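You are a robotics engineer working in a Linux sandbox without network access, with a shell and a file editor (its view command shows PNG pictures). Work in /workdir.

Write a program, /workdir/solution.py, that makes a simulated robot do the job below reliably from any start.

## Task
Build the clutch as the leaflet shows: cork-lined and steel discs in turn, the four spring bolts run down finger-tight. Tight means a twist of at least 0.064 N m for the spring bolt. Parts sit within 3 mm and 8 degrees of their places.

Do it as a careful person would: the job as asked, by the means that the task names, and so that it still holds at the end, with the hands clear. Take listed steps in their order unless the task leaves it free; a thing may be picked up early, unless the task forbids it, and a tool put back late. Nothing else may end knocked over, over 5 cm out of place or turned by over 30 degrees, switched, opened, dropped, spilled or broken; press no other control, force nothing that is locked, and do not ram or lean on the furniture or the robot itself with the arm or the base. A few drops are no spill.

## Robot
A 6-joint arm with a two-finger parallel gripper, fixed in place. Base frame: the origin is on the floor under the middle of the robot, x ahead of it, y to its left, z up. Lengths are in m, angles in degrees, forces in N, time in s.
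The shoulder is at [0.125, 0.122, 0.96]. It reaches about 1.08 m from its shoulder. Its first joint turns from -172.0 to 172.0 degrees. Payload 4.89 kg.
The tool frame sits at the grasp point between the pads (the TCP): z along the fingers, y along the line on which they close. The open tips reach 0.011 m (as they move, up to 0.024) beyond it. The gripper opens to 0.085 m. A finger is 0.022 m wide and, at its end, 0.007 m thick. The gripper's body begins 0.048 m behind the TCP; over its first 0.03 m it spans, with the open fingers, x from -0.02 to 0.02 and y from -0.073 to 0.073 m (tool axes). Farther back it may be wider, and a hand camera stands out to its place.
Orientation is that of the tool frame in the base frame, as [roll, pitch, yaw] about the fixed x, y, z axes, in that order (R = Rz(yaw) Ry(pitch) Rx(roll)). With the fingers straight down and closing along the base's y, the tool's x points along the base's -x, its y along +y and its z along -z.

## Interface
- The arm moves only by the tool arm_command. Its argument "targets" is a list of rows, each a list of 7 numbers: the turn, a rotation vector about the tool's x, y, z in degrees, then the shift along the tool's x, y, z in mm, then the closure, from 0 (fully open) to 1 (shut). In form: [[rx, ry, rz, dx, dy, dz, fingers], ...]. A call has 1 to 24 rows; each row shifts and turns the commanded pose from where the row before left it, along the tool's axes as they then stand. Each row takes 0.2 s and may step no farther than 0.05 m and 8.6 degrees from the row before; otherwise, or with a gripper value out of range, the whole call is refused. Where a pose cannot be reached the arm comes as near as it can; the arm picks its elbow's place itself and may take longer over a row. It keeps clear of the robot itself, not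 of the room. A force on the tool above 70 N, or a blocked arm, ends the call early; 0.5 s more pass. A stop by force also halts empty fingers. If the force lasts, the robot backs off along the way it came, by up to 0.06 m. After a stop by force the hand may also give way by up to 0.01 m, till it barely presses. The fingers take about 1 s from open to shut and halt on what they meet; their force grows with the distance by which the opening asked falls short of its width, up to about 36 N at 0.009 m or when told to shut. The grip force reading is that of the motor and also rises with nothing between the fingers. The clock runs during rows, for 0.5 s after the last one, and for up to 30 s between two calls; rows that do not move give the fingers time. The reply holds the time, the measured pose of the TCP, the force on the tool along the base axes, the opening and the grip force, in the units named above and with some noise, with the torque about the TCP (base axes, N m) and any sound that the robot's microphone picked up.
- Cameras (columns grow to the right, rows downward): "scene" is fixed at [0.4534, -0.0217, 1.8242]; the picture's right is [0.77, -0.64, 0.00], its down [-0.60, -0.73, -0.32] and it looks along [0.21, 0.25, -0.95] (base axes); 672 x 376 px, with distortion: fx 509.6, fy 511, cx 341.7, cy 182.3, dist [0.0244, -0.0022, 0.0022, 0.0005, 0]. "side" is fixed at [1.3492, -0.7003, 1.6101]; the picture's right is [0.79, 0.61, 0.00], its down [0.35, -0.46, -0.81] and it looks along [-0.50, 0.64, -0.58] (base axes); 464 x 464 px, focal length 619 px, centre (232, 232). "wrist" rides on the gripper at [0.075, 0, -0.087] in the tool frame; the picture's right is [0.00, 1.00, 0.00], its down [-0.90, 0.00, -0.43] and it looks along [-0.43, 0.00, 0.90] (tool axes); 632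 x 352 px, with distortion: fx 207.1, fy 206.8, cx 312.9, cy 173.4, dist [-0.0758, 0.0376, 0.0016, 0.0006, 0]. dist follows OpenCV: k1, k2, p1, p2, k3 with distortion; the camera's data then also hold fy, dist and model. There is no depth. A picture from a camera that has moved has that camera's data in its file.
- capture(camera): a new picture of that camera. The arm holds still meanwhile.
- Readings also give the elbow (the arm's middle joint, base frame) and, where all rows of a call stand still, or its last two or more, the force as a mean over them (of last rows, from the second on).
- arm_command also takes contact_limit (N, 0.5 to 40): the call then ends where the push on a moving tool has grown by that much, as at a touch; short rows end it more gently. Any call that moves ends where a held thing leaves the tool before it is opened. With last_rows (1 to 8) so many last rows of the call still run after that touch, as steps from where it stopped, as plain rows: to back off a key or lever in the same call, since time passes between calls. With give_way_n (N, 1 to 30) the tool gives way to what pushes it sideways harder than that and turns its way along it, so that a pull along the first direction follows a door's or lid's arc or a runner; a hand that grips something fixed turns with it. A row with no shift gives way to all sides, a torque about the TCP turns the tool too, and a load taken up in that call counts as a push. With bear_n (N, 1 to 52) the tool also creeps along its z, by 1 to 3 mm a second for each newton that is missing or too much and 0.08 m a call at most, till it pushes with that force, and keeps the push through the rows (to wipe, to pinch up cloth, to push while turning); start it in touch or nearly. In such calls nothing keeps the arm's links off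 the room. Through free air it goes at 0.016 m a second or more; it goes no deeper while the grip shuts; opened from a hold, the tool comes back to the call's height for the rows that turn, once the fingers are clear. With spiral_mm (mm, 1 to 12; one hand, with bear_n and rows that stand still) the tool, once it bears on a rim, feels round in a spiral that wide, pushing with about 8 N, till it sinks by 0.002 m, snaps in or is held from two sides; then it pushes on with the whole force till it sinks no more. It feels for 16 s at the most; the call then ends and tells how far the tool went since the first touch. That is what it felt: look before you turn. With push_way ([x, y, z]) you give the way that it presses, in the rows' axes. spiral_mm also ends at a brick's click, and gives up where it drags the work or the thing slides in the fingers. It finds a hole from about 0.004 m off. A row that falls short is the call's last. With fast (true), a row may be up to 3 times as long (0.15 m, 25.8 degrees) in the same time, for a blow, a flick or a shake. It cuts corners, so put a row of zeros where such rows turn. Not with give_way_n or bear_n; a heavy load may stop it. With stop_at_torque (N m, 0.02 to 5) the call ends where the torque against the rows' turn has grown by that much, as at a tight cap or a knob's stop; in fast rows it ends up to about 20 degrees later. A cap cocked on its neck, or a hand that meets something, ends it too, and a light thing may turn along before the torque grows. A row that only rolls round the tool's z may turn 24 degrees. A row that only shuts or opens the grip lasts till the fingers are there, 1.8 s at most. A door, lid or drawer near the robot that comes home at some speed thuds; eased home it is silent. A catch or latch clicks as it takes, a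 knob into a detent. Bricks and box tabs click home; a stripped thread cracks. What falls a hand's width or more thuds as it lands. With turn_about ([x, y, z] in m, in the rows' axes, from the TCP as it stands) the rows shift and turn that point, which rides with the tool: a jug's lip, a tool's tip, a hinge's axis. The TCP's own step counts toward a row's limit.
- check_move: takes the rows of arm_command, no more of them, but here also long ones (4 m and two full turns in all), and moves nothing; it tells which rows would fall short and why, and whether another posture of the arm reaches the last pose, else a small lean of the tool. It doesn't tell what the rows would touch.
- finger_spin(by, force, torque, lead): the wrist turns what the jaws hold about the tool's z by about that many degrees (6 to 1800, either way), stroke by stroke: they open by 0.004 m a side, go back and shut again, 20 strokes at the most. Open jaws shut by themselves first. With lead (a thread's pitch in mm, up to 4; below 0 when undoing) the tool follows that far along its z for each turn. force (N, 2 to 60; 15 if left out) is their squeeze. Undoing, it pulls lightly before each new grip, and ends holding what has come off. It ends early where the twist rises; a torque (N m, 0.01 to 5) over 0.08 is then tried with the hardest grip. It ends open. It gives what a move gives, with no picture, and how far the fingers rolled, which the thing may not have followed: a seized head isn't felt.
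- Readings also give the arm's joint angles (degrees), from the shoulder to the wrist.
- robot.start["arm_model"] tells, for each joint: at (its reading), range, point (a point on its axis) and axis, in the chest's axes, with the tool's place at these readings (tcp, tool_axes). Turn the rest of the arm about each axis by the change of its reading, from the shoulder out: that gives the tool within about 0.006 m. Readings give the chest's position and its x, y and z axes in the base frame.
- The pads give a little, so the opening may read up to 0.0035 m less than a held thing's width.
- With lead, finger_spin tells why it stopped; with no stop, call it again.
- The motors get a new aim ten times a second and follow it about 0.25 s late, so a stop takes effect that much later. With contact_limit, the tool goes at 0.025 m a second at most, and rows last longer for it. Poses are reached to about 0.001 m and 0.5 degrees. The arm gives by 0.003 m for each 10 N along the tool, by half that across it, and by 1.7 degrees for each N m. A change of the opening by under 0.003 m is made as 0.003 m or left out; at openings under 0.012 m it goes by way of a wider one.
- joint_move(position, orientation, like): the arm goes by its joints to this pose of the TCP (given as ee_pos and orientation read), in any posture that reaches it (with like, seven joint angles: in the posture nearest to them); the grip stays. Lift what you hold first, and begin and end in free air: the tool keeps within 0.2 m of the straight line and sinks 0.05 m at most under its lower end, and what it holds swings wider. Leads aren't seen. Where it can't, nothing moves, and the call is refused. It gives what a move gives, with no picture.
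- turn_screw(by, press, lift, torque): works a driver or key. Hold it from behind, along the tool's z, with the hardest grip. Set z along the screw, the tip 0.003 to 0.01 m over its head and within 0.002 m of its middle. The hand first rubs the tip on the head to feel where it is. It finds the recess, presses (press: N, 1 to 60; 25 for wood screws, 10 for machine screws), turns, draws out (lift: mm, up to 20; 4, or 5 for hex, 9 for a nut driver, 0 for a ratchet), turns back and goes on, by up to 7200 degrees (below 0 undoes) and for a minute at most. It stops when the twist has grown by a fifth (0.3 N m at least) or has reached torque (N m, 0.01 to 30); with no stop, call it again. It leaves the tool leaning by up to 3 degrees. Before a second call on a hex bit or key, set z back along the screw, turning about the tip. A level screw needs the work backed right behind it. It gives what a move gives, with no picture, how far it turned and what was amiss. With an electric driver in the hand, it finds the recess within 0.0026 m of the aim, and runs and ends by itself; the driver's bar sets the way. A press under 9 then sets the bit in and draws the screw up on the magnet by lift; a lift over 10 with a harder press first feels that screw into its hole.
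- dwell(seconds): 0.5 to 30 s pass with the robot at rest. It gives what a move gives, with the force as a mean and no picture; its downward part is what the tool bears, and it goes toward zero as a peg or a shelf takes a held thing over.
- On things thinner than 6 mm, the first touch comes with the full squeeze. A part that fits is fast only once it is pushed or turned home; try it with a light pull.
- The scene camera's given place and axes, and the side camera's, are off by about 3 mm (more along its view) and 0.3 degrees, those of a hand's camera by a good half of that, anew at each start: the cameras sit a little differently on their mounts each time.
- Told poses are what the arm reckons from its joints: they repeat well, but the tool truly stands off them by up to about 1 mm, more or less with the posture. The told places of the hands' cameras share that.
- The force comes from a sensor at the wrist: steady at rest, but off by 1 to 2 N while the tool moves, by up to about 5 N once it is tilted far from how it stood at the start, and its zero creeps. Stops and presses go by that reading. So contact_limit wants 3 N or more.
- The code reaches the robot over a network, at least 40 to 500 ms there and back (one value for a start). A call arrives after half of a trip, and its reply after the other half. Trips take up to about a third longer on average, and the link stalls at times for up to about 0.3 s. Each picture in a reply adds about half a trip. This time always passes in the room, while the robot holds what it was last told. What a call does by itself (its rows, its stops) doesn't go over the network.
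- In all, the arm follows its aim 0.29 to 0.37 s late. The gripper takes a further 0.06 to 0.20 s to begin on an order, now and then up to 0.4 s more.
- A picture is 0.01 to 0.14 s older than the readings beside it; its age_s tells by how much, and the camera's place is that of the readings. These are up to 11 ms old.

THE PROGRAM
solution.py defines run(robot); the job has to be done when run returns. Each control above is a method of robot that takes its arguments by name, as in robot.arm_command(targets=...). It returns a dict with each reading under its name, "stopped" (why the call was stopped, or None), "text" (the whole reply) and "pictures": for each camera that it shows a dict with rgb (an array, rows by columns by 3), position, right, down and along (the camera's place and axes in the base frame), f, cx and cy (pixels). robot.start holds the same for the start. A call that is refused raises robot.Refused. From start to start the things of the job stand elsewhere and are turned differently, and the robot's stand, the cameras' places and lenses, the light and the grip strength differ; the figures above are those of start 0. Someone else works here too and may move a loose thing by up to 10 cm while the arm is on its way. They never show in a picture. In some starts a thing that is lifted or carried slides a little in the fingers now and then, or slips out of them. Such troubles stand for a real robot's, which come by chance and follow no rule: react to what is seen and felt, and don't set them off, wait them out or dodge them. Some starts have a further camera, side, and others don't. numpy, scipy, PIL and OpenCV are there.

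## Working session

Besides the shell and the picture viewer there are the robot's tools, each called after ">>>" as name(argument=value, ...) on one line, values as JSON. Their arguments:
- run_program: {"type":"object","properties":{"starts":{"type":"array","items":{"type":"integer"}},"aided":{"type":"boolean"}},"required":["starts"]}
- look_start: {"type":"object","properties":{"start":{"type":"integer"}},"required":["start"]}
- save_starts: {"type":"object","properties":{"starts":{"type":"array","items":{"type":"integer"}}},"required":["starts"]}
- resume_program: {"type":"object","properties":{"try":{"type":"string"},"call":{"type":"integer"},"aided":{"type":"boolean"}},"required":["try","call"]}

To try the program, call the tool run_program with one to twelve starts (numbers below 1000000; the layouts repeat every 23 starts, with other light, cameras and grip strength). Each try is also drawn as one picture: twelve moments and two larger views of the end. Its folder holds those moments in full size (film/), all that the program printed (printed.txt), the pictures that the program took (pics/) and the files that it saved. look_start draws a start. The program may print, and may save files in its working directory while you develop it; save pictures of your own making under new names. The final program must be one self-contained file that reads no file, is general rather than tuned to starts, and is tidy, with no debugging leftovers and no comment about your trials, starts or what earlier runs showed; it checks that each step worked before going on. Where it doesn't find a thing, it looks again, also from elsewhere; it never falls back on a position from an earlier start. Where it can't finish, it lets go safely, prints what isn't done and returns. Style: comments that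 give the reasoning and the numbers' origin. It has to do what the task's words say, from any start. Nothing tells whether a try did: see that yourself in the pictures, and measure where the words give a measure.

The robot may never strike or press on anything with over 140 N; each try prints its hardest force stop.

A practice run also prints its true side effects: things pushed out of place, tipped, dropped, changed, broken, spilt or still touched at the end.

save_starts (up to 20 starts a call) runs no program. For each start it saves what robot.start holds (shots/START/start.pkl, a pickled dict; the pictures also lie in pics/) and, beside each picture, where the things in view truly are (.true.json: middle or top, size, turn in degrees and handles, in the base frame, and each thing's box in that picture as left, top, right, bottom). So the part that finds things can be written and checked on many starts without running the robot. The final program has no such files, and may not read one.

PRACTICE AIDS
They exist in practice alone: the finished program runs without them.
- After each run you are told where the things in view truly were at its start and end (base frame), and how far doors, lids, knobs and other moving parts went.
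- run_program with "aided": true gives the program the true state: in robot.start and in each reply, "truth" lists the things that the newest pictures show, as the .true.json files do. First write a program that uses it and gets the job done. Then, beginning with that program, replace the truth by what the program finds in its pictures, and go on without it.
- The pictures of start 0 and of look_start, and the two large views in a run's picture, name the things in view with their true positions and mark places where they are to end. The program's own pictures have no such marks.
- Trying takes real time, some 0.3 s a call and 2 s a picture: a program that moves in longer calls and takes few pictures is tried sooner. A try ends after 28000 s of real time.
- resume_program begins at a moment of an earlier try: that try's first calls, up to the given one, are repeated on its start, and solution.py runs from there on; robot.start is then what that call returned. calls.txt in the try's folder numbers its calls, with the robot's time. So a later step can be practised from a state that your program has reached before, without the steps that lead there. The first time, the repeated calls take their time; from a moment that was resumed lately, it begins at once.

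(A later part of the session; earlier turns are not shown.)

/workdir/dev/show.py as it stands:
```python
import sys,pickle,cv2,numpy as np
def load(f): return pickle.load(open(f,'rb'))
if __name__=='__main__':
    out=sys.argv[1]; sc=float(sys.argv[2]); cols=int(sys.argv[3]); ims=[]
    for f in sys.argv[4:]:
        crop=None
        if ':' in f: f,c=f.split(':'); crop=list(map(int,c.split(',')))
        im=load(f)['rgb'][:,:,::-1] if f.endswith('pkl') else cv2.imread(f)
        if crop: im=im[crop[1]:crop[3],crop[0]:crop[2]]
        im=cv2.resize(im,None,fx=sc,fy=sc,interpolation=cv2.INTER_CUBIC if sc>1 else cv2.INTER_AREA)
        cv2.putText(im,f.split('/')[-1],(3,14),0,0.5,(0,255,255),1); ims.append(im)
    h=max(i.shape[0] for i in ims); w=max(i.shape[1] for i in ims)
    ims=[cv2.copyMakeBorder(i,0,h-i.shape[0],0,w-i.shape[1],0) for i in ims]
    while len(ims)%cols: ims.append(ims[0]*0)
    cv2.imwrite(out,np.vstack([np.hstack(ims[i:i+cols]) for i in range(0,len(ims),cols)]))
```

```bash
cd /workdir; cat dev/s8_handle.py; cat dev/step.sh dev/rs.sh
```

```text
# ---------------------------------------------------------------- taking and placing small parts

def pads_at(point, width):
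    """The tool pose at which the middle of the pads' front edge is at this frame's origin, fingers along its -z."""
    return point @ downward((0, 0, 0), 0) @ shift(z=-tip_reach(width))


class Handler(Surveyor):
    """Picks small parts up, sets them down and puts them into or onto something."""

    def __init__(self, robot):
        super().__init__(robot)
        self.held = None  # the part in the fingers, with its pose in the tool frame
        self.taken = None  # where that part lay

    def close_views(self, point, solids):
        """One picture from above and two aslant, from sides well apart on which nothing is in the way."""
        views, ways = [self.look(point, 0.16, self.toward_robot(point), 5, leeway=180)], []
        for slant, turned in itertools.product((35, 50, 60), sorted(range(-180, 180, 20), key=lambda angle: abs(abs(angle) - 50))):
            yaw = self.toward_robot(point) + turned
            way = np.cos(np.radians(slant)) * UP + np.sin(np.radians(slant)) * heading(yaw)
            sight = np.r_[point, 0] + np.outer(np.arange(0.012, 0.16, 0.004), np.r_[way, 0])
            if len(ways) < 2 and all(way @ other < 0.8 for other in ways) and clearance(sight, solids) > 3 * MM:
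                views.append(self.look(point, 0.16, yaw, slant, leeway=0))
                ways += [] if views[-1] is None else [way]
        return [view for view in views if view is not None]

    def inspect(self, thing):
        """Measures the thing's pose from close by; tells whether it is still there."""
        views = self.close_views(thing.middle, self.solids(but=thing))
        behind = [solid for solid in self.basket() + self.surroundings() if solid.bounds[1][2] > thing.middle[2] + 5 * MM]
        views = [view.without([solid for solid in behind if self.hides(solid, view, thing.middle)]) for view in views]
        if not views:
            return False
        seen = self.recognise(thing.part, views, thing.middle, 14 * MM, count=150, rounds=12)
        each = [thing.part.evidence(seen.pose[None], [view], [thing.part.images(view, self.kit)])[0] for view in views]
        if DEBUG: DEBUG('inspect', thing.part.name, np.round(each, 2), (apply(inverse(self.kit), seen.middle) * 1000).round(1), round(seen.pose[2, 2], 2))
        thing.pose = seen.pose
        return seen.match > 0.27 and min(each) > 0.1

    @staticmethod
    def hides(solid, view, point):
        return solid.distance(np.linspace(point + 15 * MM * unit(view.position - point), view.position, 60)).min() < 8 * MM

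    def search_top(self, part, top, half_x, half_y):
        """The best fit of the part anywhere on this level top, from three pictures of it."""
        views = [self.look(top[:3, 3], 0.15 + half_x / 2, azimuth(-self.kit[:3, 1]) + side, 20, leeway=45) for side in (-90, 0, 90)]
        views = [view for view in views if view is not None]
        if not views:
            return Thing(part, top, 0.0)
        images, places = [part.images(view, self.kit) for view in views], Patch(top, half_x, half_y, 2.5 * MM).points.reshape(-1, 3)
        places = places[np.min([post.distance(places + part.length / 2 * UP) for post in self.posts()], axis=0) > 4 * MM]
        moves, rough = nudges(np.column_stack([places, np.zeros_like(places)])), []
        for rest in part.rests() + ([shift(z=-part.stem)] if part.stem else []):  # its stem may have dropped into a hole
            for yaw in range(0, 360, 30 if abs(rest[2, 2]) < 0.99 and part is not PLATE else 360):
                matches = part.evidence(moves @ turn(UP, yaw) @ rest, views, images)
                rough.append((matches.max(), places[matches.argmax()]))
        points = []
        for _, point in sorted(rough, key=lambda entry: -entry[0]):
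            points += [point] if all(np.linalg.norm(point - other) > 6 * MM for other in points) else []
        fits = [self.recognise(part, views, point, 5 * MM, count=72, rounds=8) for point in points[:7]]
        if DEBUG: DEBUG('top', part.name, [(round(float(t.match), 2), *(apply(inverse(self.kit), t.middle) * 1000).round().astype(int).tolist(), round(float(t.pose[2, 2]), 1)) for t in sorted(fits,key=lambda t:-t.match)[:3]], round(float(max(t.match for t in fits)), 2))
        return max(fits, key=lambda thing: thing.match)

    def search_tops(self, part, enough):
        """Looks for a missing part where the overview is blind: on the clutch, the block and the rack."""
        tops = [(self.kit @ shift(z=CLUTCH_TOP[part]), 52 * MM, 52 * MM)] if part in CLUTCH_TOP else []
        for top in tops + [(self.block @ shift(z=BLOCK_TOP), *BLOCK_HALF), (self.rack @ shift(z=RACK_TOP), *RACK_HALF)]:
            if sum(thing.part is part for thing in self.loose) < self.wanted[part]:
                seen = self.search_top(part, *top)
                self.loose += [Thing(part, seen.pose)] if seen.match > enough else []

    def find(self, part):
        """A loose part of this kind, measured from close by. Things get moved and dropped, so the list may be stale."""
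        def in_the_clear(thing):  # one that has just been handled comes first
            return 1.0 if thing.match >= 1 else clearance(np.r_[thing.middle + 5 * MM * UP, 0][None], self.solids(but=thing))

        self.loose = [thing for thing in self.loose if thing.misses < 4]
        for count, aside, enough in ((1, 0, 0.42), (4, 60, 0.37), (4, -60, 0.32), (4, None, None)):
            for thing in sorted((thing for thing in self.loose[::-1] if thing.part is part), key=in_the_clear, reverse=True)[:count]:
                if self.inspect(thing) or self.inspect(thing):
                    return thing
            if aside is not None:
                self.take_stock(self.overview(aside), far=aside != 0)
                self.search_tops(part, enough)
        raise GiveUp(f"no {part.name} is to be found")

    def roomiest(self, grasps, thing, usable=lambda grasp: True, but=None):
        """The first of these (tool pose, width) that leaves the fingers 5 mm of room, else the best; with its opening."""
        floor = apply(thing.pose, thing.part.surface)[:, 2].min()
        solids = [solid for solid in self.solids(but=but or thing) if solid.bounds[1][2] > floor + 2 * MM]
        best = (0.5 * MM, None)
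        for tool, width in grasps:
            if lowest_tip(tool, width) < floor + 0.8 * MM or self.kinematics.solve(tool) is None:
                continue
            for gap in (4 * MM, 2 * MM):
                way = [tool, tool @ shift(z=-0.015), tool @ shift(z=-0.035), moved(tool, 0.025 * UP)]
                room = min(self.room(way, width + 2 * gap, solids), gap + 1 * MM)
                if room > best[0] + 0.2 * MM and usable(tool):
                    best = room, (tool, width, width + 2 * gap)
            if best[0] > 4.7 * MM:
                break
        return best[1]

    def head_grasps(self, thing):
        """Grasps on the part's last step with the pads upright, those nearest to its axis first."""
        part, poses = thing.part, [thing.pose]
        if part.reversible and not thing.upright:
            poses.append(thing.pose @ shift(z=part.length) @ turn(EY, 180))
        yaws = np.arange(0, 360, (part.period or 15) if thing.upright else 180)
        leans = range(0, 31, 10) if thing.upright else range(10, 51, 5)
        offsets = [(aside, 0, higher) for aside in (0, 6 * MM, -6 * MM) for higher in (0, 1 * MM, 2 * MM)]
        for lean, offset in itertools.product(leans, offsets if thing.upright else offsets[:3]):
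            height = part.grip + 7.5 * MM * np.tan(np.radians(lean))
            tools = [moved(pads_at(pose @ turn(UP, yaw) @ shift(offset[0], 0, height) @ turn(EY, way * lean), part.width), offset[2] * UP)
                     for pose in poses for yaw in yaws for way in ((1, -1) if lean else (1,))]
            tools = [(tool, joints) for tool in tools if (joints := self.kinematics.solve(tool)) is not None]
            for tool, _ in sorted(tools, key=lambda entry: abs(entry[1][5] - self.arm.joints[5])):
                yield tool, part.width

    @staticmethod
    def hold_of(thing, tool):
        """The part's pose in the tool frame once the pads have closed on it."""
        hold = inverse(tool) @ thing.pose
        if thing.part.reversible and hold[2, 2] > 0:
            hold = hold @ shift(z=thing.part.length) @ turn(EY, 180)
        if abs(hold[1, 2]) < 0.3:  # they centre it and turn its axis parallel to themselves
            hold = frame_zx(hold[:3, 3] * (1, 0, 1), hold[:3, 2] * (1, 0, 1), hold[:3, 0])
        return hold

    def take(self, thing, tool, width, opening, slack=4.5 * MM):
        """Closes the fingers on the thing and lifts it; tells whether they hold it, at most `slack` under its width."""
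        arm, start = self.arm, tool @ shift(z=-0.035)
        arm.open_to(opening)
        self.travel(start)
        arm.settle(start, lambda pose: np.abs((inverse(tool) @ pose @ shift(z=0.035))[:2, 3]).max(), 0.5 * MM)
        view = self.capture(with_hand=True)
        there = thing.part.evidence(thing.pose[None], [view], [thing.part.images(view, self.kit)])[0]
        stopped = there < 0.12 or arm.line(tool, step=6 * MM, contact_limit=4)  # someone may have moved it meanwhile
        if not stopped:
            arm.open_to(0)
        if DEBUG: DEBUG('take', thing.part.name, 'there', round(there, 2), stopped, 'width', round(width * 1000, 1), arm.width, 'err', (as_six(inverse(tool) @ arm.pose) * 1000).round(1))
        hold = self.hold_of(thing, arm.pose)
        gripped = not stopped and -slack < arm.width - width < 3 * MM  # a hexagon is 2 mm wider across its corners
        if not gripped or arm.line(moved(arm.aim, 6 * MM * UP), step=3 * MM, contact_limit=12):  # what is fixed does not come up
            thing.misses += 1
            arm.open_to(opening)
            arm.line(start, step=8 * MM, contact_limit=15)
            return False
        self.loose.remove(thing)
        self.taken, self.held, arm.holding = thing, Thing(thing.part, hold), True
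        points = apply(hold, thing.part.surface[::3])
        self.load = np.column_stack([points, np.full(len(points), 1 * MM)])
        arm.line(moved(arm.aim, (thing.part.berth + 6 * MM) * UP), step=8 * MM)
        self.check_grip()
        return True

    def let_go(self, gap=4 * MM, back=0.035):
        arm = self.arm
        arm.open_to(arm.width + 2 * gap + 1 * MM)
        self.forget_load()
        arm.line(arm.aim @ shift(z=-back), step=8 * MM)

    def forget_load(self):
        self.held, self.load, self.arm.holding = None, NO_LOAD, False

    def recover(self):
        """After a slip: draws the fingers clear of wherever the part has come to rest."""
        self.forget_load()
        self.arm.line(self.raised(self.arm.aim, max(self.arm.aim[2, 3] + 0.03, self.bench + 0.19)), step=15 * MM, contact_limit=15)

    def placings(self, part, hold, poses, depth):
        """The tool poses that lower a part held so by `depth` to one of these poses, with room for the opened fingers."""
        tools = [pose @ inverse(hold) for pose in poses]
        tools = [tool for tool in tools if self.kinematics.solve(moved(tool, (depth + part.berth) * UP)) is not None]
        return itertools.chain(*(self.by_ease(tools, part.width + 9 * MM, margin) for margin in (5 * MM, 1 * MM)))

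    def can_place(self, thing, tool, poses, depth):
        return next(self.placings(thing.part, self.hold_of(thing, tool), poses, depth), None) is not None

    def insert(self, seats, depth):
        """Lowers the held part to one of these poses, going `depth` into or over something; tells whether it got there.

        A part that has slid a little in the fingers touches down early, and the spiral finds a hole that it misses.
        """
        arm, part, hold = self.arm, self.held.part, self.held.pose
        goal = self.travel_above(self.placings(part, hold, seats, depth), depth + part.berth, part.berth)
        above, enough = moved(goal, (depth + 9 * MM) * UP), max(depth / 2, 1.5 * MM)
        touched = arm.line(above, step=5 * MM, contact_limit=4)
        if not touched:
            arm.settle(above, lambda pose: sideways(pose @ hold, goal @ hold), 0.3 * MM)
            self.check_grip()
            touched = arm.line(moved(goal, -5 * MM * UP), step=3 * MM, contact_limit=4)
        self.check_grip()
        if DEBUG: DEBUG('insert', self.held.part.name, bool(touched), ((((arm.pose - goal) @ hold)[:3, 3]) * 1000).round(1), arm.force)
        if touched and (arm.pose - goal)[2, 3] > depth + 8 * MM:  # it has turned in the fingers and may hang any way
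            pads = np.array([0, 0, tip_reach(part.width) - 5 * MM])
            self.load = np.r_[pads, np.linalg.norm(self.load[:, :3] - pads, axis=1).max()][None]
        elif touched and depth and (arm.pose - goal)[2, 3] > enough:
            arm.send([arm.aim] * 2, bear_n=10, push_way=(-arm.aim[2, :3]).tolist(), spiral_mm=3)
            arm.anchor()
            self.check_grip()
            if DEBUG: DEBUG(' spiral', ((((arm.pose - goal) @ hold)[:3, 3]) * 1000).round(1), arm.force)
        if touched and (arm.pose - goal)[2, 3] < enough:
            return True
        arm.line(moved(arm.aim, (max((above - arm.aim)[2, 3], 0) + part.berth) * UP), step=8 * MM)
        self.check_grip()
        return False

    def free_spots(self, part, near, but=None):
        """Places on the bare bench with 5 cm of room all round; first those roomy, near by and within easy reach (0.75 m)."""
        points = Patch(self.kit, 0.5, 0.25, 0.03).points.reshape(-1, 3)
        room = np.min([solid.distance(points + 4 * MM * UP) for solid in self.solids(but)] + [-self.top.distance(points)], axis=0)
        points, tight = points[room > 0.05], np.maximum(part.radius + 0.02 - room[room > 0.05], 0)
        stretch = np.maximum(np.linalg.norm(points - self.kinematics.shoulder, axis=1) - 0.75, 0)
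        return points[np.argsort(np.linalg.norm(points - near, axis=1) + stretch + 15 * stretch ** 2 + 30 * tight)]

    def put_down(self):
        """Sets whatever is held on the bare bench, as it hangs in the fingers."""
        arm, part, hold = self.arm, self.held.part, self.held.pose
        lowest = (place_spheres(arm.pose, self.load)[:, 2] - self.load[:, 3]).min()
        drop = min(lowest, lowest_tip(arm.pose, arm.width)) - self.bench
        middle = part.middle(arm.pose @ hold)
        for spot, turned, higher in itertools.product(self.free_spots(part, middle)[:20], (0, 40, -40), (part.berth, 0.035)):
            above = level(spot, turned) @ moved(arm.pose, (higher - drop - self.bench) * UP - middle * (1, 1, 0))
            if self.room([above], arm.width + 9 * MM, self.solids(), self.load) > 3 * MM and self.plan(arm.aim, above, part.berth):
                self.travel(above, part.berth)
                break
        arm.line(moved(arm.aim, (self.bench - 3 * MM - lowest_tip(arm.aim, arm.width)) * UP), step=3 * MM, contact_limit=4)
        self.loose.append(Thing(part, arm.pose @ hold))
        self.let_go()

    def withdraw(self):
        """Sets down what is still held, and lifts the hand clear of the work."""
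        try:
            if self.held is not None:
                self.put_down()
        except (GiveUp, Lost, self.robot.Refused):
            print("A part could not be set down properly.")
        self.recover()

    def haul(self, thing):
        """Moves a part out of a tight or distant place, taken from any side on which the fingers have room."""
        part, most = thing.part, FULL_OPENING / 2 - 8 * MM
        points = apply(thing.pose, part.surface[np.linalg.norm(part.surface[:, :2], axis=1) < most])
        low, high, _ = max((step for step in part.steps if step[2] < most), key=lambda step: step[2])
        widest, floor, grasps = apply(thing.pose, (0, 0, (low + high) / 2)), points[:, 2].min(), []
        for lean, yaw, aside, higher in itertools.product((0, 15, 30, 45, 55), range(0, 360, 15), (0, 6, -6), (1.5, 4)):
            across = (points - widest) @ heading(yaw + 90)
            tips = widest * (1, 1, 0) + heading(yaw + 90) * (across.max() + across.min()) / 2 + aside * MM * heading(yaw)
            corner = PAD_HALF_WIDTH * np.sin(np.radians(lean))  # leaning pads reach lowest with a corner
            tips[2] = floor + higher * MM + corner
            tips += (corner * heading(yaw) + (apply(thing.pose, part.grip * UP)[2] - floor) / 2 * UP) * thing.upright
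            askew = abs(wrap(yaw - azimuth(thing.pose[:3, 2]), 180)) * (not thing.upright)
            tool = pads_at(level(tips, yaw) @ turn(EY, -lean), np.ptp(across))
            grasps.append((askew + lean / 2 + 2 * abs(aside) + 4 * higher, tool, np.ptp(across)))
        grasp = self.roomiest([entry[1:] for entry in sorted(grasps, key=lambda entry: entry[0])], thing)
        if grasp is None:
            thing.misses += 1
            raise Balked(f"the fingers have no room at the {part.name}")
        if DEBUG: DEBUG('haul', np.round(self.kit[:3, :3].T @ grasp[0][:3, 2], 2))
        if self.take(thing, *grasp, slack=grasp[1] - 4 * MM):  # closing, the pads may turn it
            self.put_down()

    def takes_by_head(self, place, but):
        """Whether a part laid there could be taken by its head, even if it rolls a little on being let go."""
        pivot = level(place.middle)
        trials = (Thing(place.part, pivot @ turn(UP, off) @ inverse(pivot) @ place.pose) for off in (0, -25, 25))
        return all(self.roomiest(itertools.islice(self.head_grasps(trial), 12), trial, but=but) for trial in trials)

    def bring_out(self, thing):
        """Takes a lying part across its widest step and lays it, head up, where the head can be taken."""
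        part, solids = thing.part, self.solids(but=thing)
        low, high, radius = part.steps[np.argmax(part.steps[:, 2])]
        if 2 * radius > FULL_OPENING:
            return self.haul(thing)
        widest = level(apply(thing.pose, (0, 0, (low + high) / 2)), azimuth(np.cross(thing.pose[:3, 1], UP)))
        grasps = [(pads_at(widest @ turn(EY, lean) @ turn(UP, yaw) @ shift(z=-2.8 * MM), 2 * radius), 2 * radius)
                  for lean in (20, 15, 25, 10, 0) for yaw in (0, 180)]
        rest = part.rests()[1]
        if thing.pose[2, 2] < -0.9:  # upside down, it can only be tipped over in one go
            rest = part.resting(rest @ turn(EY, 70))

        def laying(tool):
            goal = moved(place.pose, 0.5 * MM * UP) @ inverse(thing.pose) @ tool
            return (lowest_tip(goal, 2 * radius) > self.bench + 0.8 * MM
                    and self.room([goal, moved(goal, 0.025 * UP)], 2 * radius + 9 * MM, solids) > 3 * MM)

        grasps = [grasp for grasp in grasps if self.roomiest([grasp], thing)]
        for spot, turned in itertools.product(self.free_spots(part, thing.middle, but=thing)[:40], (0, 45, -45, 90, -90)):
            place = Thing(part, level(spot, self.toward_robot(spot) + turned) @ rest)
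            grasp = self.roomiest([grasp for grasp in grasps if laying(grasp[0])], thing)
            if grasp is not None and (place.pose[2, 2] < -0.1 or self.takes_by_head(place, thing)):
                break
        else:
            return self.haul(thing)
        if self.take(thing, *grasp):
            goal = moved(place.pose, 0.5 * MM * UP) @ inverse(self.held.pose)
            self.travel(moved(goal, 0.02 * UP), part.berth)
            self.arm.line(goal, step=4 * MM, contact_limit=4)
            self.let_go()
            self.loose.append(place)
#!/bin/bash
# step.sh run_startN from [to]
awk -v a=$2 -v b=${3:-$2} '/^==/{s=$2} s!="" && s>=a && s<=b' /workdir/runs/$1/out.txt | sed -E 's/stopped in row [0-9]+: //; s/the force on the tool changed by as much as was asked/TOUCH/; s/; the commanded pose (now lies on the row.s line, as far along as the tool got|is now the measured one)//; s/the twist at the wrist rose to the torque asked for/TIGHT/; s/array//g; s/ +/ /g' | cut -c1-${4:-170}
#!/bin/bash
# one line per start of a dev run
for d in /workdir/runs/$1_start*; do echo "${d##*start}: $(grep -c LOST $d/out.txt) lost, $(grep -c BALKED $d/out.txt) balks, drops: $(grep DROP $d/out.txt | awk '{print $3}' | sed 's/\[.*/spring/' | tr '\n' ',') $(grep -E '^(END|DONE)' $d/out.txt | cut -c1-110) $(grep '^==' $d/out.txt | tail -1 | cut -d' ' -f2)"; done
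```

```bash
cd /workdir; dev/step.sh 064_start119 14 14 200 | tail -70; echo ------; dev/step.sh 064_start123 15 15 200 | tail -50
```

```text
== 14 spring 3 159 1296 119
pressure plate []
release bearing []
spring [(0.57, 272, -61, 13, 0), (0.08, 199, -180, 13, 0)]
spring bolt [(0.43, 194, -175, 10, 108), (0.43, 425, -146, 10, 108), (0.42, 5, -139, 10, 108), (0.41, 208, -57, 10, 108)]
push piece []
top spring [(0.0, -19, 22, 76, 1.0), (0.0, 18, 23, 76, 1.0), (0.0, 16, 20, 76, 1.0)] 0.0
top spring [(0.03, 354, -126, 30, 0.0), (0.02, 356, 63, 13, 1.0), (0.0, 355, 16, 13, 1.0)] 0.03
top spring [(0.13, -370, 1, 46, 0.0), (0.1, -342, 12, 46, 0.0), (0.1, -147, 4, 46, 0.0)] 0.13
inspect spring [0.58 0.57 0.59] [271.5 -61.1 13. ] 1.0
take spring there 0.59 TOUCH width 16.6 0.0244 err [-0.1 0.1 -3. 1.8 -3.5 3.5]
inspect spring [0.57 0.58 0.59] [271.5 -60.9 13. ] 1.0
take spring there 0.57 TOUCH width 16.6 0.0244 err [ 0.1 -0. -2.6 -1.7 3.5 1.7]
inspect spring [0.54 0.55 0.57] [271.6 -60.9 13. ] 1.0
haul [ 0. 0. -1.]
take spring there 0.62 TOUCH width 16.6 0.0244 err [-0.2 0.1 -8.2 3.5 3.5 -1.8]
inspect spring [0.63 0.56 0.57] [271.8 -61.2 13. ] 1.0
take spring there 0.57 TOUCH width 16.6 0.0244 err [ 0.1 -0.5 -2.6 -0. -1.7 -1.7]
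pressure plate []
release bearing []
spring [(0.57, 273, -62, 13, 0), (0.08, 199, -180, 13, 0)]
spring bolt [(0.43, 425, -145, 10, 108), (0.42, 194, -175, 10, 108), (0.42, 208, -58, 10, 108), (0.41, 5, -139, 10, 108)]
push piece []
top spring [(0.0, -18, 22, 76, 1.0), (0.0, 20, 23, 76, 1.0), (0.0, 17, 19, 76, 1.0)] 0.0
top spring [(0.03, 354, -127, 30, 0.0), (0.03, 355, 63, 13, 1.0), (0.01, 356, 15, 13, 1.0)] 0.03
top spring [(0.13, -370, 1, 46, 0.0), (0.12, -370, 17, 46, 0.0), (0.11, -147, 6, 46, 0.0)] 0.13
inspect spring [0.66 0.57 0.59] [271.6 -61.2 13. ] 1.0
take spring there 0.57 TOUCH width 16.6 0.0244 err [ 0.3 -0.2 -2.6 1.7 -3.5 1.7]
inspect spring [0.6 0.55 0.6 ] [271.8 -61.4 13. ] 1.0
take spring there 0.59 TOUCH width 16.6 0.0244 err [ 0.5 -0.5 -2.4 -5.2 -3.5 1.7]
inspect spring [0.55 0.57 0.61] [272. -61.2 13. ] 1.0
haul [ 0. 0. -1.]
take spring there 0.6 TOUCH width 16.6 0.0244 err [-0.3 -0.4 -8.1 1.7 1.7 -3.5]
inspect spring [0.59 0.54 0.6 ] [271.8 -61.2 13. ] 1.0
take spring there 0.58 TOUCH width 16.6 0.0244 err [-0.2 -0.4 -2.7 0. -1.7 3.5]
pressure plate []
release bearing []
spring [(0.55, 272, -61, 13, 0), (0.07, 200, -180, 13, 0)]
spring bolt [(0.43, 425, -146, 10, 108), (0.43, 194, -175, 10, 108), (0.41, 208, -57, 10, 108), (0.41, 4, -139, 10, 108)]
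push piece []
top spring [(0.0, -18, 21, 76, 1.0), (0.0, 21, 23, 76, 1.0), (0.0, 18, 20, 76, 1.0)] 0.0
top spring [(0.04, 356, 59, 13, 1.0), (0.03, 356, 57, 13, 1.0), (0.02, 354, -127, 30, 0.0)] 0.04
top spring [(0.14, -370, 2, 46, 0.0), (0.11, -146, 8, 46, 0.0), (0.1, -147, -55, 46, 0.0)] 0.14
inspect spring [0.58 0.59 0.58] [271.9 -61.3 13. ] 1.0
take spring there 0.58 TOUCH width 16.6 0.0252 err [-0.8 -0.8 -2.6 1.7 -1.7 0. ]
inspect spring [0.57 0.58 0.58] [271.9 -61.4 13. ] 1.0
take spring there 0.57 TOUCH width 16.6 0.0252 err [ 0.3 0.1 -2.6 -1.7 -1.7 -1.7]
inspect spring [0.61 0.56 0.61] [272. -61.3 13. ] 1.0
haul [ 0. 0. -1.]
take spring there 0.59 TOUCH width 16.6 0.0248 err [-0.3 -0.5 -8.1 -0. 3.5 0. ]
inspect spring [0.57 0.56 0.6 ] [271.8 -61.4 13. ] 1.0
take spring there 0.57 TOUCH width 16.6 0.0252 err [ 0.3 -0.4 -2.5 -0. 5.2 1.7]
END GiveUp('the spring will not go into its place') 
------
== 15 spring 4 123 1248 105
pressure plate []
release bearing []
spring []
spring bolt [(0.47, 141, 18, 10, 108), (0.44, 418, 107, 10, 108), (0.39, 78, -117, 10, 108), (0.38, -53, -144, 10, 108), (0.37, 415, 111, 7, 68), (0.13, 315, 6, 32, 108)]
push piece []
top spring [(0.0, 17, 19, 76, 1.0), (0.0, 20, 23, 76, 1.0), (0.0, -18, 18, 76, 1.0)] 0.0
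top spring [(0.04, 356, 56, 13, 1.0), (0.04, 356, 62, 13, 1.0), (0.03, 354, -128, 30, 0.0)] 0.04
top spring [(0.11, -315, 19, 46, 0.0), (0.11, -371, 15, 46, 0.0), (0.11, -371, 3, 46, 0.0)] 0.11
pressure plate []
release bearing []
spring [(0.11, 417, 118, 8, 90)]
spring bolt [(0.49, 140, 18, 10, 108), (0.44, 418, 107, 10, 108), (0.39, -54, -145, 10, 108), (0.38, -56, -144, 7, 68), (0.3, 80, -115, 7, 68)]
push piece []
top spring [(0.0, -18, 19, 76, 1.0), (0.0, 17, 19, 76, 1.0), (0.0, 20, 24, 76, 1.0)] 0.0
top spring [(0.04, 350, 49, 30, 0.0), (0.04, 355, -128, 30, 0.0), (0.03, 356, 58, 13, 1.0)] 0.04
top spring [(0.12, -370, 14, 46, 0.0), (0.12, -371, -1, 46, 0.0), (0.11, -131, -26, 46, 0.0)] 0.12
pressure plate []
release bearing []
spring []
spring bolt [(0.47, 140, 18, 10, 108), (0.39, 412, 111, 10, 108), (0.38, 78, -117, 10, 108), (0.38, 416, 110, 7, 68), (0.33, -54, -144, 10, 108), (0.22, -59, -140, 14, 180)]
push piece []
top spring [(0.0, 17, 18, 76, 1.0), (0.0, 20, 23, 76, 1.0), (0.0, -16, 18, 76, 1.0)] 0.0
top spring [(0.03, 351, 49, 30, 0.0), (0.03, 356, 56, 13, 1.0), (0.03, 354, -128, 30, 0.0)] 0.03
top spring [(0.13, -315, 14, 46, 0.0), (0.12, -366, 6, 46, 0.0), (0.1, -342, 17, 46, 0.0)] 0.13
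END GiveUp('no spring is to be found') 
```

```bash
cd /workdir; grep -E "DROP|LOST|^==" runs/064_start119/out.txt | tail -12; ls runs/064_start119 | head -30; ls runs/064_start119/pics | tail -5; grep -E "DROP|LOST" runs/064_start123/out.txt; ls runs/064_start123/pics | tail -3; dev/step.sh 064_start119 12 13 160 | head -40
```

```text
== 7 disc 8 of the pack (steel disc) 55 553 59
== 8 disc 9 of the pack (cork-lined disc) 58 606 61
== 9 the push piece 61 651 63
== 10 the release bearing 67 708 66
== 11 the pressure plate 77 820 69
DROP pressure plate [ 30.  16. 133.]
LOST 853.6 [ 30.  16. 187.]
== 12 spring 1 104 968 89
DROP spring [89. 69. 80.]
LOST 997.3 [ 99.  66. 138.]
== 13 spring 2 137 1156 114
== 14 spring 3 159 1296 119
c001_find.pkl
c002_find.pkl
c003_find.pkl
c004_find.pkl
c005_find.pkl
c006_find.pkl
c007_find.pkl
c008_find.pkl
c009_find.pkl
c010_find.pkl
c011_find.pkl
c012_find.pkl
c013_find.pkl
c014_find.pkl
c015_find.pkl
c016_find.pkl
c017_find.pkl
c018_find.pkl
c019_find.pkl
c020_find.pkl
c021_find.pkl
c022_find.pkl
c023_find.pkl
c024_find.pkl
c025_s0.pkl
c026_s0.pkl
c027_s0.pkl
c028_s0.pkl
c029_s0.pkl
c030_s1.pkl
921_wrist.png
923_wrist.json
923_wrist.png
927_wrist.json
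927_wrist.png
LOST 818.2 [244.  21.  76.]
DROP spring [  7.  32. 125.]
LOST 1018.7 [  8.  32. 180.]
717_wrist.png
719_wrist.json
719_wrist.png
== 12 spring 1 104 968 89
inspect spring [0.6 0.58] [334. 210.5 13. ] 1.0
take spring there 0.53 None width 16.6 0.0168 err [-0.1 0.2 -1.1 2.6 -1.7 4.5]
DROP spring [89. 69. 80.]
 now []
LOST 997.3 [ 99. 66. 138.]
inspect spring [-0.12 -0.13] [360.8 216.5 8.3] 0.0
inspect spring [ 0.03 -0.19] [424.7 210.6 13. ] 1.0
pressure plate []
release bearing []
spring [(0.58, -146, -118, 13, 0), (0.57, 239, -105, 13, 0), (0.56, 272, -61, 13, 0), (0.08, 201, -182, 13, 0)]
spring bolt [(0.42, 195, -175, 10, 108), (0.41, 426, -145, 10, 108), (0.41, 5, -139, 10, 108), (0.39, 208, -57, 10, 108)]
push piece []
top spring [(0.01, -13, -48, 71, 0.0), (0.01, 22, -8, 76, 1.0), (0.01, -18, 37, 71, 0.0)] 0.01
top spring [(0.03, 355, 63, 13, 1.0), (0.02, 355, 15, 13, 1.0), (0.02, 354, -127, 30, 0.0)] 0.03
top spring [(0.13, -370, 13, 46, 0.0), (0.13, -370, 0, 46, 0.0), (0.1, -342, 16, 46, 0.0)] 0.13
inspect spring [0.58 0.6 0.63] [-146.5 -118. 13. ] 1.0
take spring there 0.61 None width 16.6 0.0168 err [-0.1 0.2 -0.9 -3.5 -0. 1.7]
insert spring True [0.1 0.4 1. ] [ 0.4 -0.1 -1. ]
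sees spring 0.57 0.6
== 13 spring 2 137 1156 114
inspect spring [0.65 0.59 0.58] [271.3 -60.9 13. ] 1.0
take spring there 0.57 TOUCH width 16.6 0.024 err [ 0.6 0.4 -2.9 3.5 1.7 1.7]
inspect spring [0.55 0.58 0.6 ] [271.5 -60.7 13. ] 1.0
take spring there 0.6 TOUCH width 16.6 0.024 err [-0.2 0.6 -2.8 -7. 0. -3.5]
inspect spring [0.56 0.57 0.6 ] [271.5 -60.9 13. ] 1.0
haul [ 0. 0. -1.]
take spring there 0.56 TOUCH width 16.6 0.024 err [-0.1 0.1 -8.6 -0. 3.5 5.2]
inspect spring [0.59 0.54 0.58] [271.6 -60.8 13. ] 1.0
take spring there 0.57 TOUCH width 16.6 0.024 err [-0.4 -0.3 -2.6 0. 3.5 -3.5]
inspect spring [0.56 0.57 0.61] [ 238. -105. 13.] 1.0
take spring there 0.61 None width 16.6 0.0168 err [ 0.4 -0.1 -0.3 -0. -0. 1.7]
insert spring True [-0. 0.2 0.7] [ 0.2 -0.7 -0.9]
sees spring 0.56 0.7
```

```bash
cd /workdir; P=runs/064_start119/pics; ls $P | grep png | tail -5; python3 dev/show.py v/a.png 2 2 $(ls $P/*wrist.png | tail -4 | sed 's/$/:166,76,466,276/'); Q=runs/064_start123/pics; python3 dev/show.py v/b.png 1 2 runs/064_start123/film/$(ls runs/064_start123/film | tail -1) ; ls runs/064_start123/film
```

```text
913_wrist.png
919_wrist.png
921_wrist.png
923_wrist.png
927_wrist.png
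00_0s.png
01_51s.png
02_88s.png
03_178s.png
04_256s.png
05_407s.png
06_565s.png
07_824s.png
08_965s.png
09_1133s.png
10_1326s.png
11_1569s.png
```

View /workdir/v/a.png

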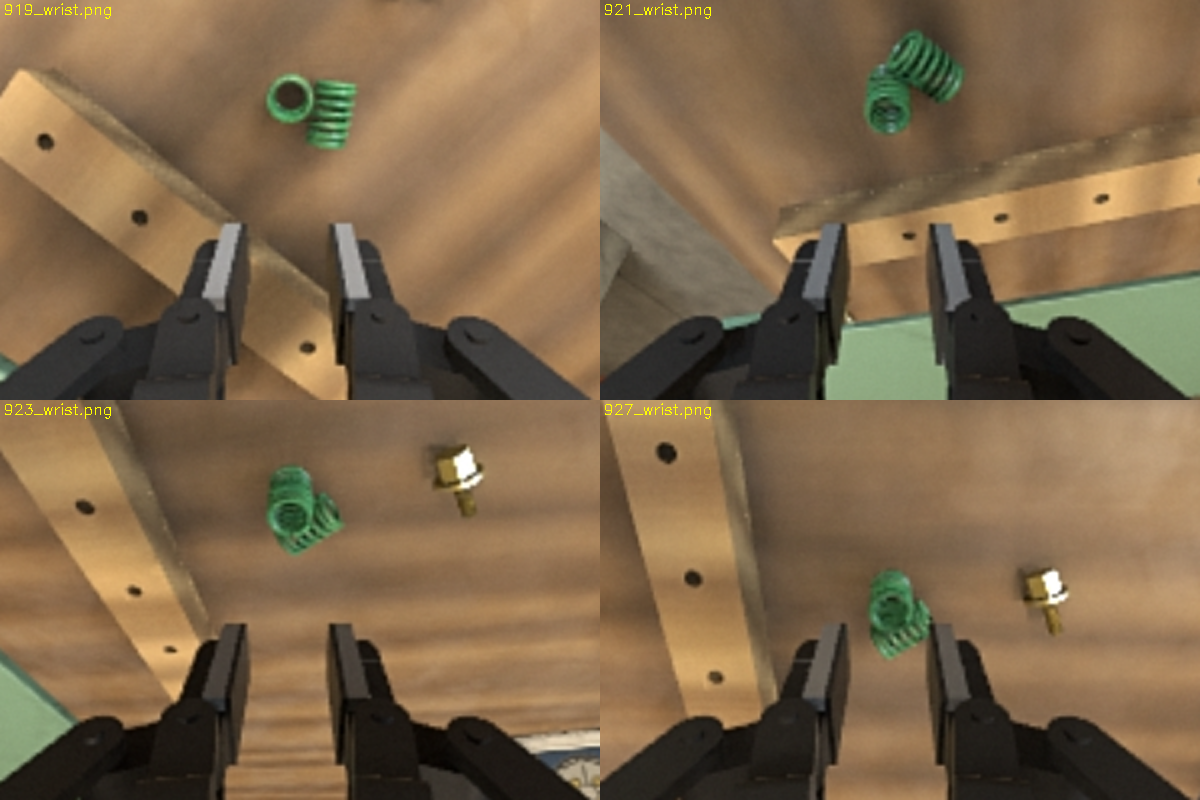

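```bash
cd /workdir; cat dev/s7_survey.py dev/s5_parts.py
```

```text
# ---------------------------------------------------------------- finding out where everything stands

class Thing:
    """A loose part, where it was last seen."""

    def __init__(self, part, pose, match=1.0):
        self.part, self.pose, self.match = part, pose, match
        self.misses = 0  # how often the fingers have failed to take it as it lies

    @property
    def middle(self):
        return self.part.middle(self.pose)

    @property
    def upright(self):
        return self.pose[2, 2] > np.cos(np.radians(12))


class Surveyor(Mover):
    """Finds the kit, what stands round it and the loose parts, and calibrates the hand's camera."""

    def __init__(self, robot):
        super().__init__(robot)
        self.kit = self.leaflet = self.rack = self.block = self.top = None
        self.racked = set(range(-4, 5))
        self.wanted = {PLATE: 1, BEARING: 1, SPRING: 4, BOLT: 4, PUSH_PIECE: 1}  # the plainest to see come first
        self.loose, self.fitted, self.first_views = [], [], []

    def basket(self):
        foot = self.kit[:3, 3]
        return [Solid.cylinder(foot, GEAR_RADIUS, GEAR_TOP), Solid.cylinder(foot, BASKET_RADIUS, SHAFT_TOP),
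                Solid.cylinder(foot, BASKET_RADIUS, BASKET_TOP, 36.5 * MM), *self.posts()]

    def posts(self):
        return [Solid.cylinder(apply(self.kit, post * (1, 1, 0)), 5 * MM, POST_TOP) for post in POSTS]

    def surroundings(self):
        """What stands up from the bench and the base, but for the basket."""
        solids = [Solid(leaflet_sheet(self.leaflet) @ shift(y=0.1, z=-0.015), LEAFLET_HALF, 0.1, LEAFLET_LENGTH + 0.015),
                  Solid(self.rack, *RACK_HALF, RACK_TOP)]
        solids += [Solid.cylinder(apply(self.kit, corner), 7.5 * MM, BASE_TOP + 5 * MM) for corner in BASE_SCREWS]
        solids += [Solid(self.rack @ shift(slot * RACK_PITCH - 4 * MM, 0, RACK_CENTRE) @ turn(EY, 90), *[64 * MM] * 2, 8 * MM, 64 * MM)
                   for slot in self.racked]
        return solids + ([] if self.block is None else [Solid(self.block, *BLOCK_HALF, BLOCK_TOP)])

    def solids(self, but=None):
        if self.rack is None:  # nothing is known yet but that the leaflet is the tallest thing on the bench
            return [Solid(frame((0, 0, self.bench)), 2, 2, 0.265)]
        parts = [solid for thing in self.loose + self.fitted if thing is not but for solid in thing.part.solids(thing.pose)]
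        return [Solid(self.kit, *BASE_HALF, BASE_TOP), *([] if but == self.basket else self.basket()), *self.surroundings(), *parts]

    def toward_robot(self, point):
        return azimuth(self.kinematics.shoulder - point)

    def find_kit(self):
        """Looks for the blue base from afar, with the arm swung aside where it hides it, and confirms it from above."""
        self.arm.open_to(FULL_OPENING)
        self.arm.line(self.raised(self.arm.aim, self.bench + 0.36))
        home = self.arm.joints
        for aside in (0, 40, -40, 80, -80):
            if aside:
                with contextlib.suppress(Balked):
                    self.travel(self.kinematics.pose(home + (aside, 0, 0, 0, 0, 0)))
            views = [self.capture(camera) for camera in self.robot.start["pictures"]]
            guesses = sorted((found for view in views for found in base_candidates(view, self.bench)), key=lambda f: -f[0])
            for _, guess in guesses[:3]:
                above = self.look(guess[:3, 3], 0.45, self.toward_robot(guess[:3, 3]), leeway=90)
                for _, kit in base_candidates(above, self.bench) if above else []:
                    if np.linalg.norm(kit[:3, 3] - guess[:3, 3]) < 0.06:
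                        faces_robot = (kit[:3, 3] - self.kinematics.shoulder) @ kit[:3, 1] > 0
                        self.kit = kit if faces_robot else kit @ turn(UP, 180)
                        return views, above
        raise GiveUp("the clutch basket is nowhere to be seen")

    def find_fixtures(self, distant, above):
        """Finds the leaflet, which the arm has to keep clear of, and the rack; more pictures are added till both show."""
        distant, views = distant + [self.capture("scene")], [above]
        for along, sides in ((0, (-90, 90)), (-0.2, (-135, 60)), (0.2, (135, -60))):
            target, ahead = apply(self.kit, (along, 0.1, 0)), azimuth(self.kit[:3, 1])
            views += [view for side in sides if (view := self.look(target, 0.45, ahead + side, leeway=60))]
            (leaflet, paper), (rack, wood) = find_leaflet(distant + views, self.kit), find_rack(views, self.kit)
            if paper > 0.2 and wood > 0.03:
                self.leaflet, self.rack = leaflet, rack
                return views
        raise GiveUp("the leaflet or the rack of discs is not to be made out")

    def calibrate(self):
        """Views from all round fix the camera's mount across the tool; near, far and slanting ones fix it along it."""
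        for aside in (0, 20, -20):
            views, front = [], azimuth(-self.kit[:3, 1]) + aside
            for distance, side, slant in [(0.17, 90, 12), (0.16, 135, 15), (0.17, 45, 40), (0.25, 0, 12), (0.16, 0, 0),
                                          (0.17, -45, 40), (0.17, -90, 12), (0.16, -135, 15)]:
                view = self.look(apply(self.kit, (0, 0, POST_TOP)), distance, front + side, slant)
                match, kit = (0, None) if view is None else match_posts(view, self.kit)
                if match > 0.6:
                    views.append(view)
                    self.kit = kit
            mount, kit, error = calibrate(views, self.kit) if len(views) >= 4 else (None, None, np.inf)
            if error < 0.6:
                self.mount, self.kit = mount, kit
                self.bench = self.leaflet[2, 3] = self.rack[2, 3] = kit[2, 3]
                return
        raise GiveUp("the four posts of the hub are not to be made out")

    def survey(self):
        high_views = self.find_fixtures(*self.find_kit())
        self.calibrate()
        for aside in (0, 60, -60):
            self.first_views += self.overview(aside)
            self.block, match = find_block(self.first_views, self.kit)
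            if match > 0.35:
                self.rack = find_rack(high_views + self.first_views, self.kit)[0]  # from afar, steel may just mirror the wood
                self.top = bench_top(self.first_views, self.kit)
                self.take_stock(self.first_views)
                return
        raise GiveUp("the block with the holes is not to be made out")

    def overview(self, aside=0.0):
        """Pictures of the bench from so near that a bolt is some 15 pixels across.

        A renewed search, from aside, takes in the far corners beside the leaflet too, where only what has rolled gets to.
        """
        front, along = azimuth(-self.kit[:3, 1]) + aside, np.arange(-0.36, 0.37, 0.18)
        places = [(u, -0.1, 12) for u in along] + [(u, 0.12, 20) for u in along[::-1]]
        places += [(u, v, 40) for u in (-0.36, 0.33) for v in (0.28, 0.38) if aside]
        self.arm.open_to(FULL_OPENING)
        views = [self.look(apply(self.kit, (u, v, 0)), 0.27, front, slant, leeway=120) for u, v, slant in places]
        return [view for view in views if view is not None]

    def supports(self, part, point):
        """The heights of what may carry a part near this point."""
        if part in CLUTCH_TOP and np.linalg.norm((point - self.kit[:3, 3])[:2]) < BASKET_RADIUS:
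            return [self.bench + CLUTCH_TOP[part]]
        tops = [Solid(self.kit, *BASE_HALF, BASE_TOP), Solid(self.block, *BLOCK_HALF, BLOCK_TOP), Solid(self.rack, *RACK_HALF, RACK_TOP)]
        outside = [top.distance(np.array([*point[:2], self.bench + top.height])) for top in tops]
        return [self.bench] + [self.bench + top.height for top, out in zip(tops, outside) if out < 6 * MM]

    def could_lie(self, part, pose):
        """The basket's teeth, its posts and what is fitted on them can look like a loose part, but none lies inside them."""
        cut = min(solid.distance(apply(pose, part.surface)).min() for solid in self.basket())
        return cut > -4 * MM and min(post.distance(part.middle(pose)) for post in self.posts()) > 4 * MM

    def recognise(self, part, views, point, reach, **effort):
        """The best fit of the part near the point, of all the ways in which it can rest there."""
        images, rests = [part.images(view, self.kit) for view in views], part.rests()
        ways = [(level((*point[:2], height)), rest) for height in self.supports(part, point) for rest in rests]
        ways += [(level(hole - part.stem * UP), rests[0]) for hole in apply(self.block, BLOCK_HOLES)
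                 if part.stem and np.linalg.norm((hole - point)[:2]) < reach]
        fits = [part.fit(views, images, *way, reach, **effort) for way in ways]
        if part is PLATE and max(match for _, match in fits) < 0.45:  # wide as it is, it may lie partly on something else
            fits += [part.fit_propped(views, images, pose) for pose, _ in fits if pose[2, 2] > 0.99]
        return max((Thing(part, pose, match * self.could_lie(part, pose)) for pose, match in fits), key=lambda thing: thing.match)

    @staticmethod
    def nearest_seeing(views, point, count):
        seeing = [view for view in views if np.isfinite(view.sample(point)).all()]
        return sorted(seeing, key=lambda view: np.linalg.norm(view.position - point))[:count]

    def take_stock(self, views, far=False):
        """Finds the parts that are still wanted: spots of their colour, confirmed by their outline."""
        views = [view.without(self.basket() + self.surroundings()) for view in views]
        self.loose = []
        for part, count in self.wanted.items():
            patch = Patch(self.kit @ shift(0, 0.12 * far, min(part.length / 2, 12 * MM)), 0.55, 0.28 + 0.12 * far, 2 * MM)
            allowed, tried = self.top.distance(patch.points) < -5 * MM, []
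            found = spots(views, [part.images(view, self.kit)[1] for view in views], patch, part.radius, count + 4, allowed)
            for strength, point in found if count else []:
                if strength > 0.1 and all(np.linalg.norm((point - thing.middle)[:2]) > 15 * MM for thing in self.loose + tried):
                    seeing = self.nearest_seeing(views, point, 3)
                    tried += [self.recognise(part, seeing, point, 12 * MM, count=72, rounds=8)] if seeing else []
            tried.sort(key=lambda thing: -thing.match)
            for thing in tried:
                apart = all(np.linalg.norm(thing.middle - other.middle) > 12 * MM for other in self.loose)
                if thing.match > 0.2 and apart and sum(other.part is part for other in self.loose) < count:
                    self.loose.append(thing)
            if DEBUG: DEBUG(part.name, [(round(float(t.match), 2), *(apply(inverse(self.kit), t.middle) * 1000).round().astype(int).tolist(), round(np.degrees(np.arccos(np.clip(t.pose[2, 2], -1, 1))))) for t in tried])
            views = [view.without([solid for thing in self.loose if thing.part is part for solid in part.solids(thing.pose)])
                     for view in views]


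# ---------------------------------------------------------------- seeing the small parts

def edge_strength(view, image, points, tangents):
    """How clearly the image changes across the curves through these points: about 0 by chance, 0.7 at most."""
    pixels = view.project(points)
    along = view.project(points + tangents * MM) - pixels
    step = along[..., ::-1] * (1, -1) / (np.linalg.norm(along, axis=-1, keepdims=True) + 1e-9)
    contrast = np.linalg.norm(read_pixels(image, pixels - step) - read_pixels(image, pixels + step), axis=-1)
    return np.nan_to_num(contrast / (contrast + 0.2) - 0.3)


class Part:
    """A turned part. `steps` are (from, to, radius) along its z, which points up once it is fitted; `marks` are
    further circles (x, y, z, radius) that show on it; the pads hold its last step down to z = `grip`. All in mm."""

    def __init__(self, name, colour, steps, grip, marks=(), coloured=None, period=None):
        self.name, self.colour, self.grip, self.period = name, colour, grip * MM, period
        self.steps = np.array(steps) * MM
        self.radius, self.length, self.width = self.steps[:, 2].max(), self.steps[-1, 1], 2 * self.steps[-1, 2]
        self.reversible, self.stem = len(steps) == 1, self.steps[0, 1] if len(steps) == 3 else 0.0
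        self.berth = 11 * MM + self.radius / 3  # room to leave when carrying it, should it slide and tip a little
        rims = [(0, 0, z, r) for low, high, r in steps for z in (low, high)
                if not any(a <= z <= b and wider > r for a, b, wider in steps)]
        rings = [(np.array([x, y, z]) * MM, r * MM, circle(1, int(6 + 1.2 * min(r, 25)))) for x, y, z, r in [*rims, *marks]]
        self.rims = np.vstack([middle + r * around for middle, r, around in rings])
        self.rim_tangents = np.cross(UP, np.vstack([around for _, _, around in rings]))
        self.stations = np.array([(z, r) for low, high, r in self.steps for z in np.arange(low + 1.5 * MM, high, 2 * MM)])
        self.surface = np.vstack([circle(r, 24, z) for low, high, r in self.steps for z in np.linspace(low, high, 4)])
        self.inside = np.vstack([circle(r * MM, 8, z * MM) for z, r in coloured] if coloured else
                                [circle(0.7 * r, 6, z, 7e3 * z) for z, r in self.stations])

    def rests(self):
        """Its frames on a level support: standing, then lying on each side of its convex outline, then upside down."""
        outline = np.array([(z, r) for low, high, r in self.steps for z in (low, high)])
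        tilts = np.radians(np.arange(0, 180.1, 0.1))
        touching = np.argmin(np.outer(np.cos(tilts), outline[:, 0]) - np.outer(np.sin(tilts), outline[:, 1]), axis=1)
        sides = [k for k in np.flatnonzero(np.diff(touching)) if 10 < k < 1790
                 and np.linalg.norm(outline[touching[k]] - outline[touching[k + 1]]) > 5 * MM]
        poses = [turn(EY, tilt) @ shift(z=-self.length / 2) for tilt in (0, *np.degrees(tilts[sides]), 180)]
        return [self.resting(pose) for pose in (poses[:2] if self.reversible else poses)]

    def resting(self, pose, height=0.0):
        return moved(pose, (height - apply(pose, self.surface)[:, 2].min()) * UP)

    def middle(self, pose):
        return apply(pose, (0, 0, self.length / 2))

    def solids(self, pose):
        return [Solid(pose @ shift(z=low), r, r, high - low, r) for low, high, r in self.steps]

    def hidden(self, points, eye):
        """Which points the part itself hides from the eye; both are given in the part's frame."""
        ray, hidden = eye - points, False
        nearest = -(points[..., :2] * ray[..., :2]).sum(-1) / ((ray[..., :2] ** 2).sum(-1) + 1e-12)
        for low, high, radius in self.steps + np.array([0.2, -0.2, -0.3]) * MM:
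            ends = np.array([(z - points[..., 2]) / (ray[..., 2] + 1e-12) for z in (low, high)])
            at = np.clip(nearest, np.maximum(ends.min(axis=0), 0), ends.max(axis=0))
            hidden |= (ends.max(axis=0) > 0) & (np.linalg.norm((points + at[..., None] * ray)[..., :2], axis=-1) < radius)
        return hidden

    def images(self, view, kit):
        relative = wood_relative(view, kit)
        return relative * np.float32([0.7, 0.7, 1]), self.colour(*np.moveaxis(relative, -1, 0))

    def evidence(self, poses, views, images):
        """For each pose, the edges found along its visible outlines, and its colour found inside them."""
        axes, origins, total = poses[:, :3, :3].transpose(0, 2, 1), poses[:, None, :3, 3], 0
        for view, (edges, colour) in zip(views, images):
            eye = (view.position - origins) @ poses[:, :3, :3]
            side = np.cross(UP, eye) / np.linalg.norm(np.cross(UP, eye), axis=-1, keepdims=True)
            flanks = [self.stations[:, :1] * UP + way * self.stations[:, 1:] * side for way in (-1, 1)]
            points = np.concatenate([np.broadcast_to(self.rims, (len(poses), *self.rims.shape)), *flanks], axis=1)
            tangents = np.vstack([self.rim_tangents, np.tile(UP, (2 * len(self.stations), 1))])
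            shown = ~self.hidden(points, eye)
            strength = edge_strength(view, edges, origins + points @ axes, tangents @ axes)
            total = total + (strength * shown).sum(axis=1) / shown.sum(axis=1)
            total = total + 0.3 * np.nan_to_num(view.sample(origins + self.inside @ axes, colour)).mean(axis=1)
        return total / len(views)

    def fit(self, views, images, stand, rest, reach, yaw_spread=120.0, **effort):
        """The best pose of the part resting that way within about `reach` of the level frame `stand`."""
        def poses(rows):
            return stand @ nudges(np.column_stack([rows[:, :2], np.zeros((len(rows), 3)), rows[:, 2]])) @ rest

        if self.period is None and abs(rest[2, 2]) > 0.99:
            yaw_spread = 0
        spread = np.array([reach / 2, reach / 2, np.radians(yaw_spread)])
        row, value = search(lambda rows: self.evidence(poses(rows), views, images), np.zeros(3), spread, **effort)
        return poses(row[None])[0], value

    def fit_propped(self, views, images, pose):
        """The best pose near this one at any slight slant, as when one side rests on something else."""
        def poses(rows):
            return frame(pose[:3, 3]) @ nudges(rows) @ frame(axes=pose[:3, :3])

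        spread = np.array([4 * MM, 4 * MM, 4 * MM, 0.1, 0.1, 0.3])
        row, value = search(lambda rows: self.evidence(poses(rows), views, images), np.zeros(6), spread, count=300, rounds=16)
        return poses(row[None])[0], value


PUSH_PIECE = Part("push piece", grey, [(0, 15.5, 3.4), (15.5, 19.5, 11), (19.5, 30.5, 6)], grip=21)
BEARING = Part("release bearing", red, [(0, 9, 12)], grip=2.5, coloured=[(9, 9), (0, 9)],
               marks=[(0, 0, z, r) for z in (0, 9) for r in (6, 7.6, 10.4)])
PLATE = Part("pressure plate", grey, [(0, 5, 57.7), (5, 20, 15.5)], grip=10, coloured=[(5, 20), (5, 40), (5, 52)],
             marks=[(x, y, 5, 5.4) for x, y, _ in POSTS / MM], period=90)
SPRING = Part("spring", green, [(0, 26, 8.3)], grip=14, marks=[(0, 0, z, 5.8) for z in (0, 26)])
BOLT = Part("spring bolt", gold, [(0, 16, 2.4), (16, 18, 9), (18, 27, 6)], grip=19.2)

# Heights of the parts' lower ends once they are fitted, from the sizes of what they rest on.
PIECE_SEAT = SHAFT_TOP - PUSH_PIECE.stem
BEARING_SEAT = PIECE_SEAT + PUSH_PIECE.steps[1, 1]
PLATE_SEAT = seat_height(len(PACK) - 1) + CORK.thickness / 2
SPRING_SEAT = PLATE_SEAT + PLATE.steps[0, 1]
BOLT_START, BOLT_SEAT, BOLT_PITCH = POST_TOP - 2.5 * MM, POST_TOP - 8 * MM, 1 * MM  # its thread takes 2.5 mm in

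# The height at which a part stays if it drops onto the clutch: on the posts, or on the plate.
CLUTCH_TOP = {PLATE: POST_TOP, SPRING: SPRING_SEAT, BOLT: SPRING_SEAT}


def spots(views, images, patch, radius, count, allowed):
    """The `count` best allowed places of the patch at which the images show a spot of about that radius."""
    layers, ring = [], np.round(circle((radius + 10 * MM) / patch.cell, 16)[:, :2]).astype(int)
    for view, image in zip(views, images):
        flat = view.sample(patch.points, image)
        known, total = (cv2.GaussianBlur(layer, (0, 0), 0.45 * radius / patch.cell)
                        for layer in (np.isfinite(flat).astype(np.float32), np.nan_to_num(flat)))
        near = cv2.GaussianBlur(np.nan_to_num(flat), (0, 0), 1.5)
        around = np.sort([np.roll(near, step, axis=(0, 1)) for step in ring], axis=0)[-5]
        layers.append(np.where(known > 0.6, total / (known + 1e-6) - around, np.nan))
    score, found = np.where(allowed, known_mean(layers, 1.0), -1), []
    for _ in range(count):
        row, column, value = peak(score)
        found.append((value, patch.point(row, column)))
        score[np.linalg.norm(patch.points - found[-1][1], axis=-1) < radius + 8 * MM] = -1
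    return found


def bench_top(views, kit):
    """The stretch of wood round the kit, as a flat solid."""
    patch = Patch(kit, 0.7, 0.5, 4 * MM)
    wood = known_mean([view.sample(patch.points, wooden(*np.moveaxis(wood_relative(view, kit), -1, 0))) for view in views])
    ends = []
    for along, share in ((patch.x[0], wood[np.abs(patch.y[:, 0]) < 0.17].mean(axis=0)),
                         (patch.y[:, 0], wood[:, np.abs(patch.x[0]) < 0.45].mean(axis=1))):
        runs = ndimage.label(share > 0.2)[0]
        ends.append(along[runs == runs[len(runs) // 2]][[0, -1]])
    return Solid(kit @ shift(*np.mean(ends, axis=1), -1), *np.diff(ends)[:, 0] / 2, 2)
```

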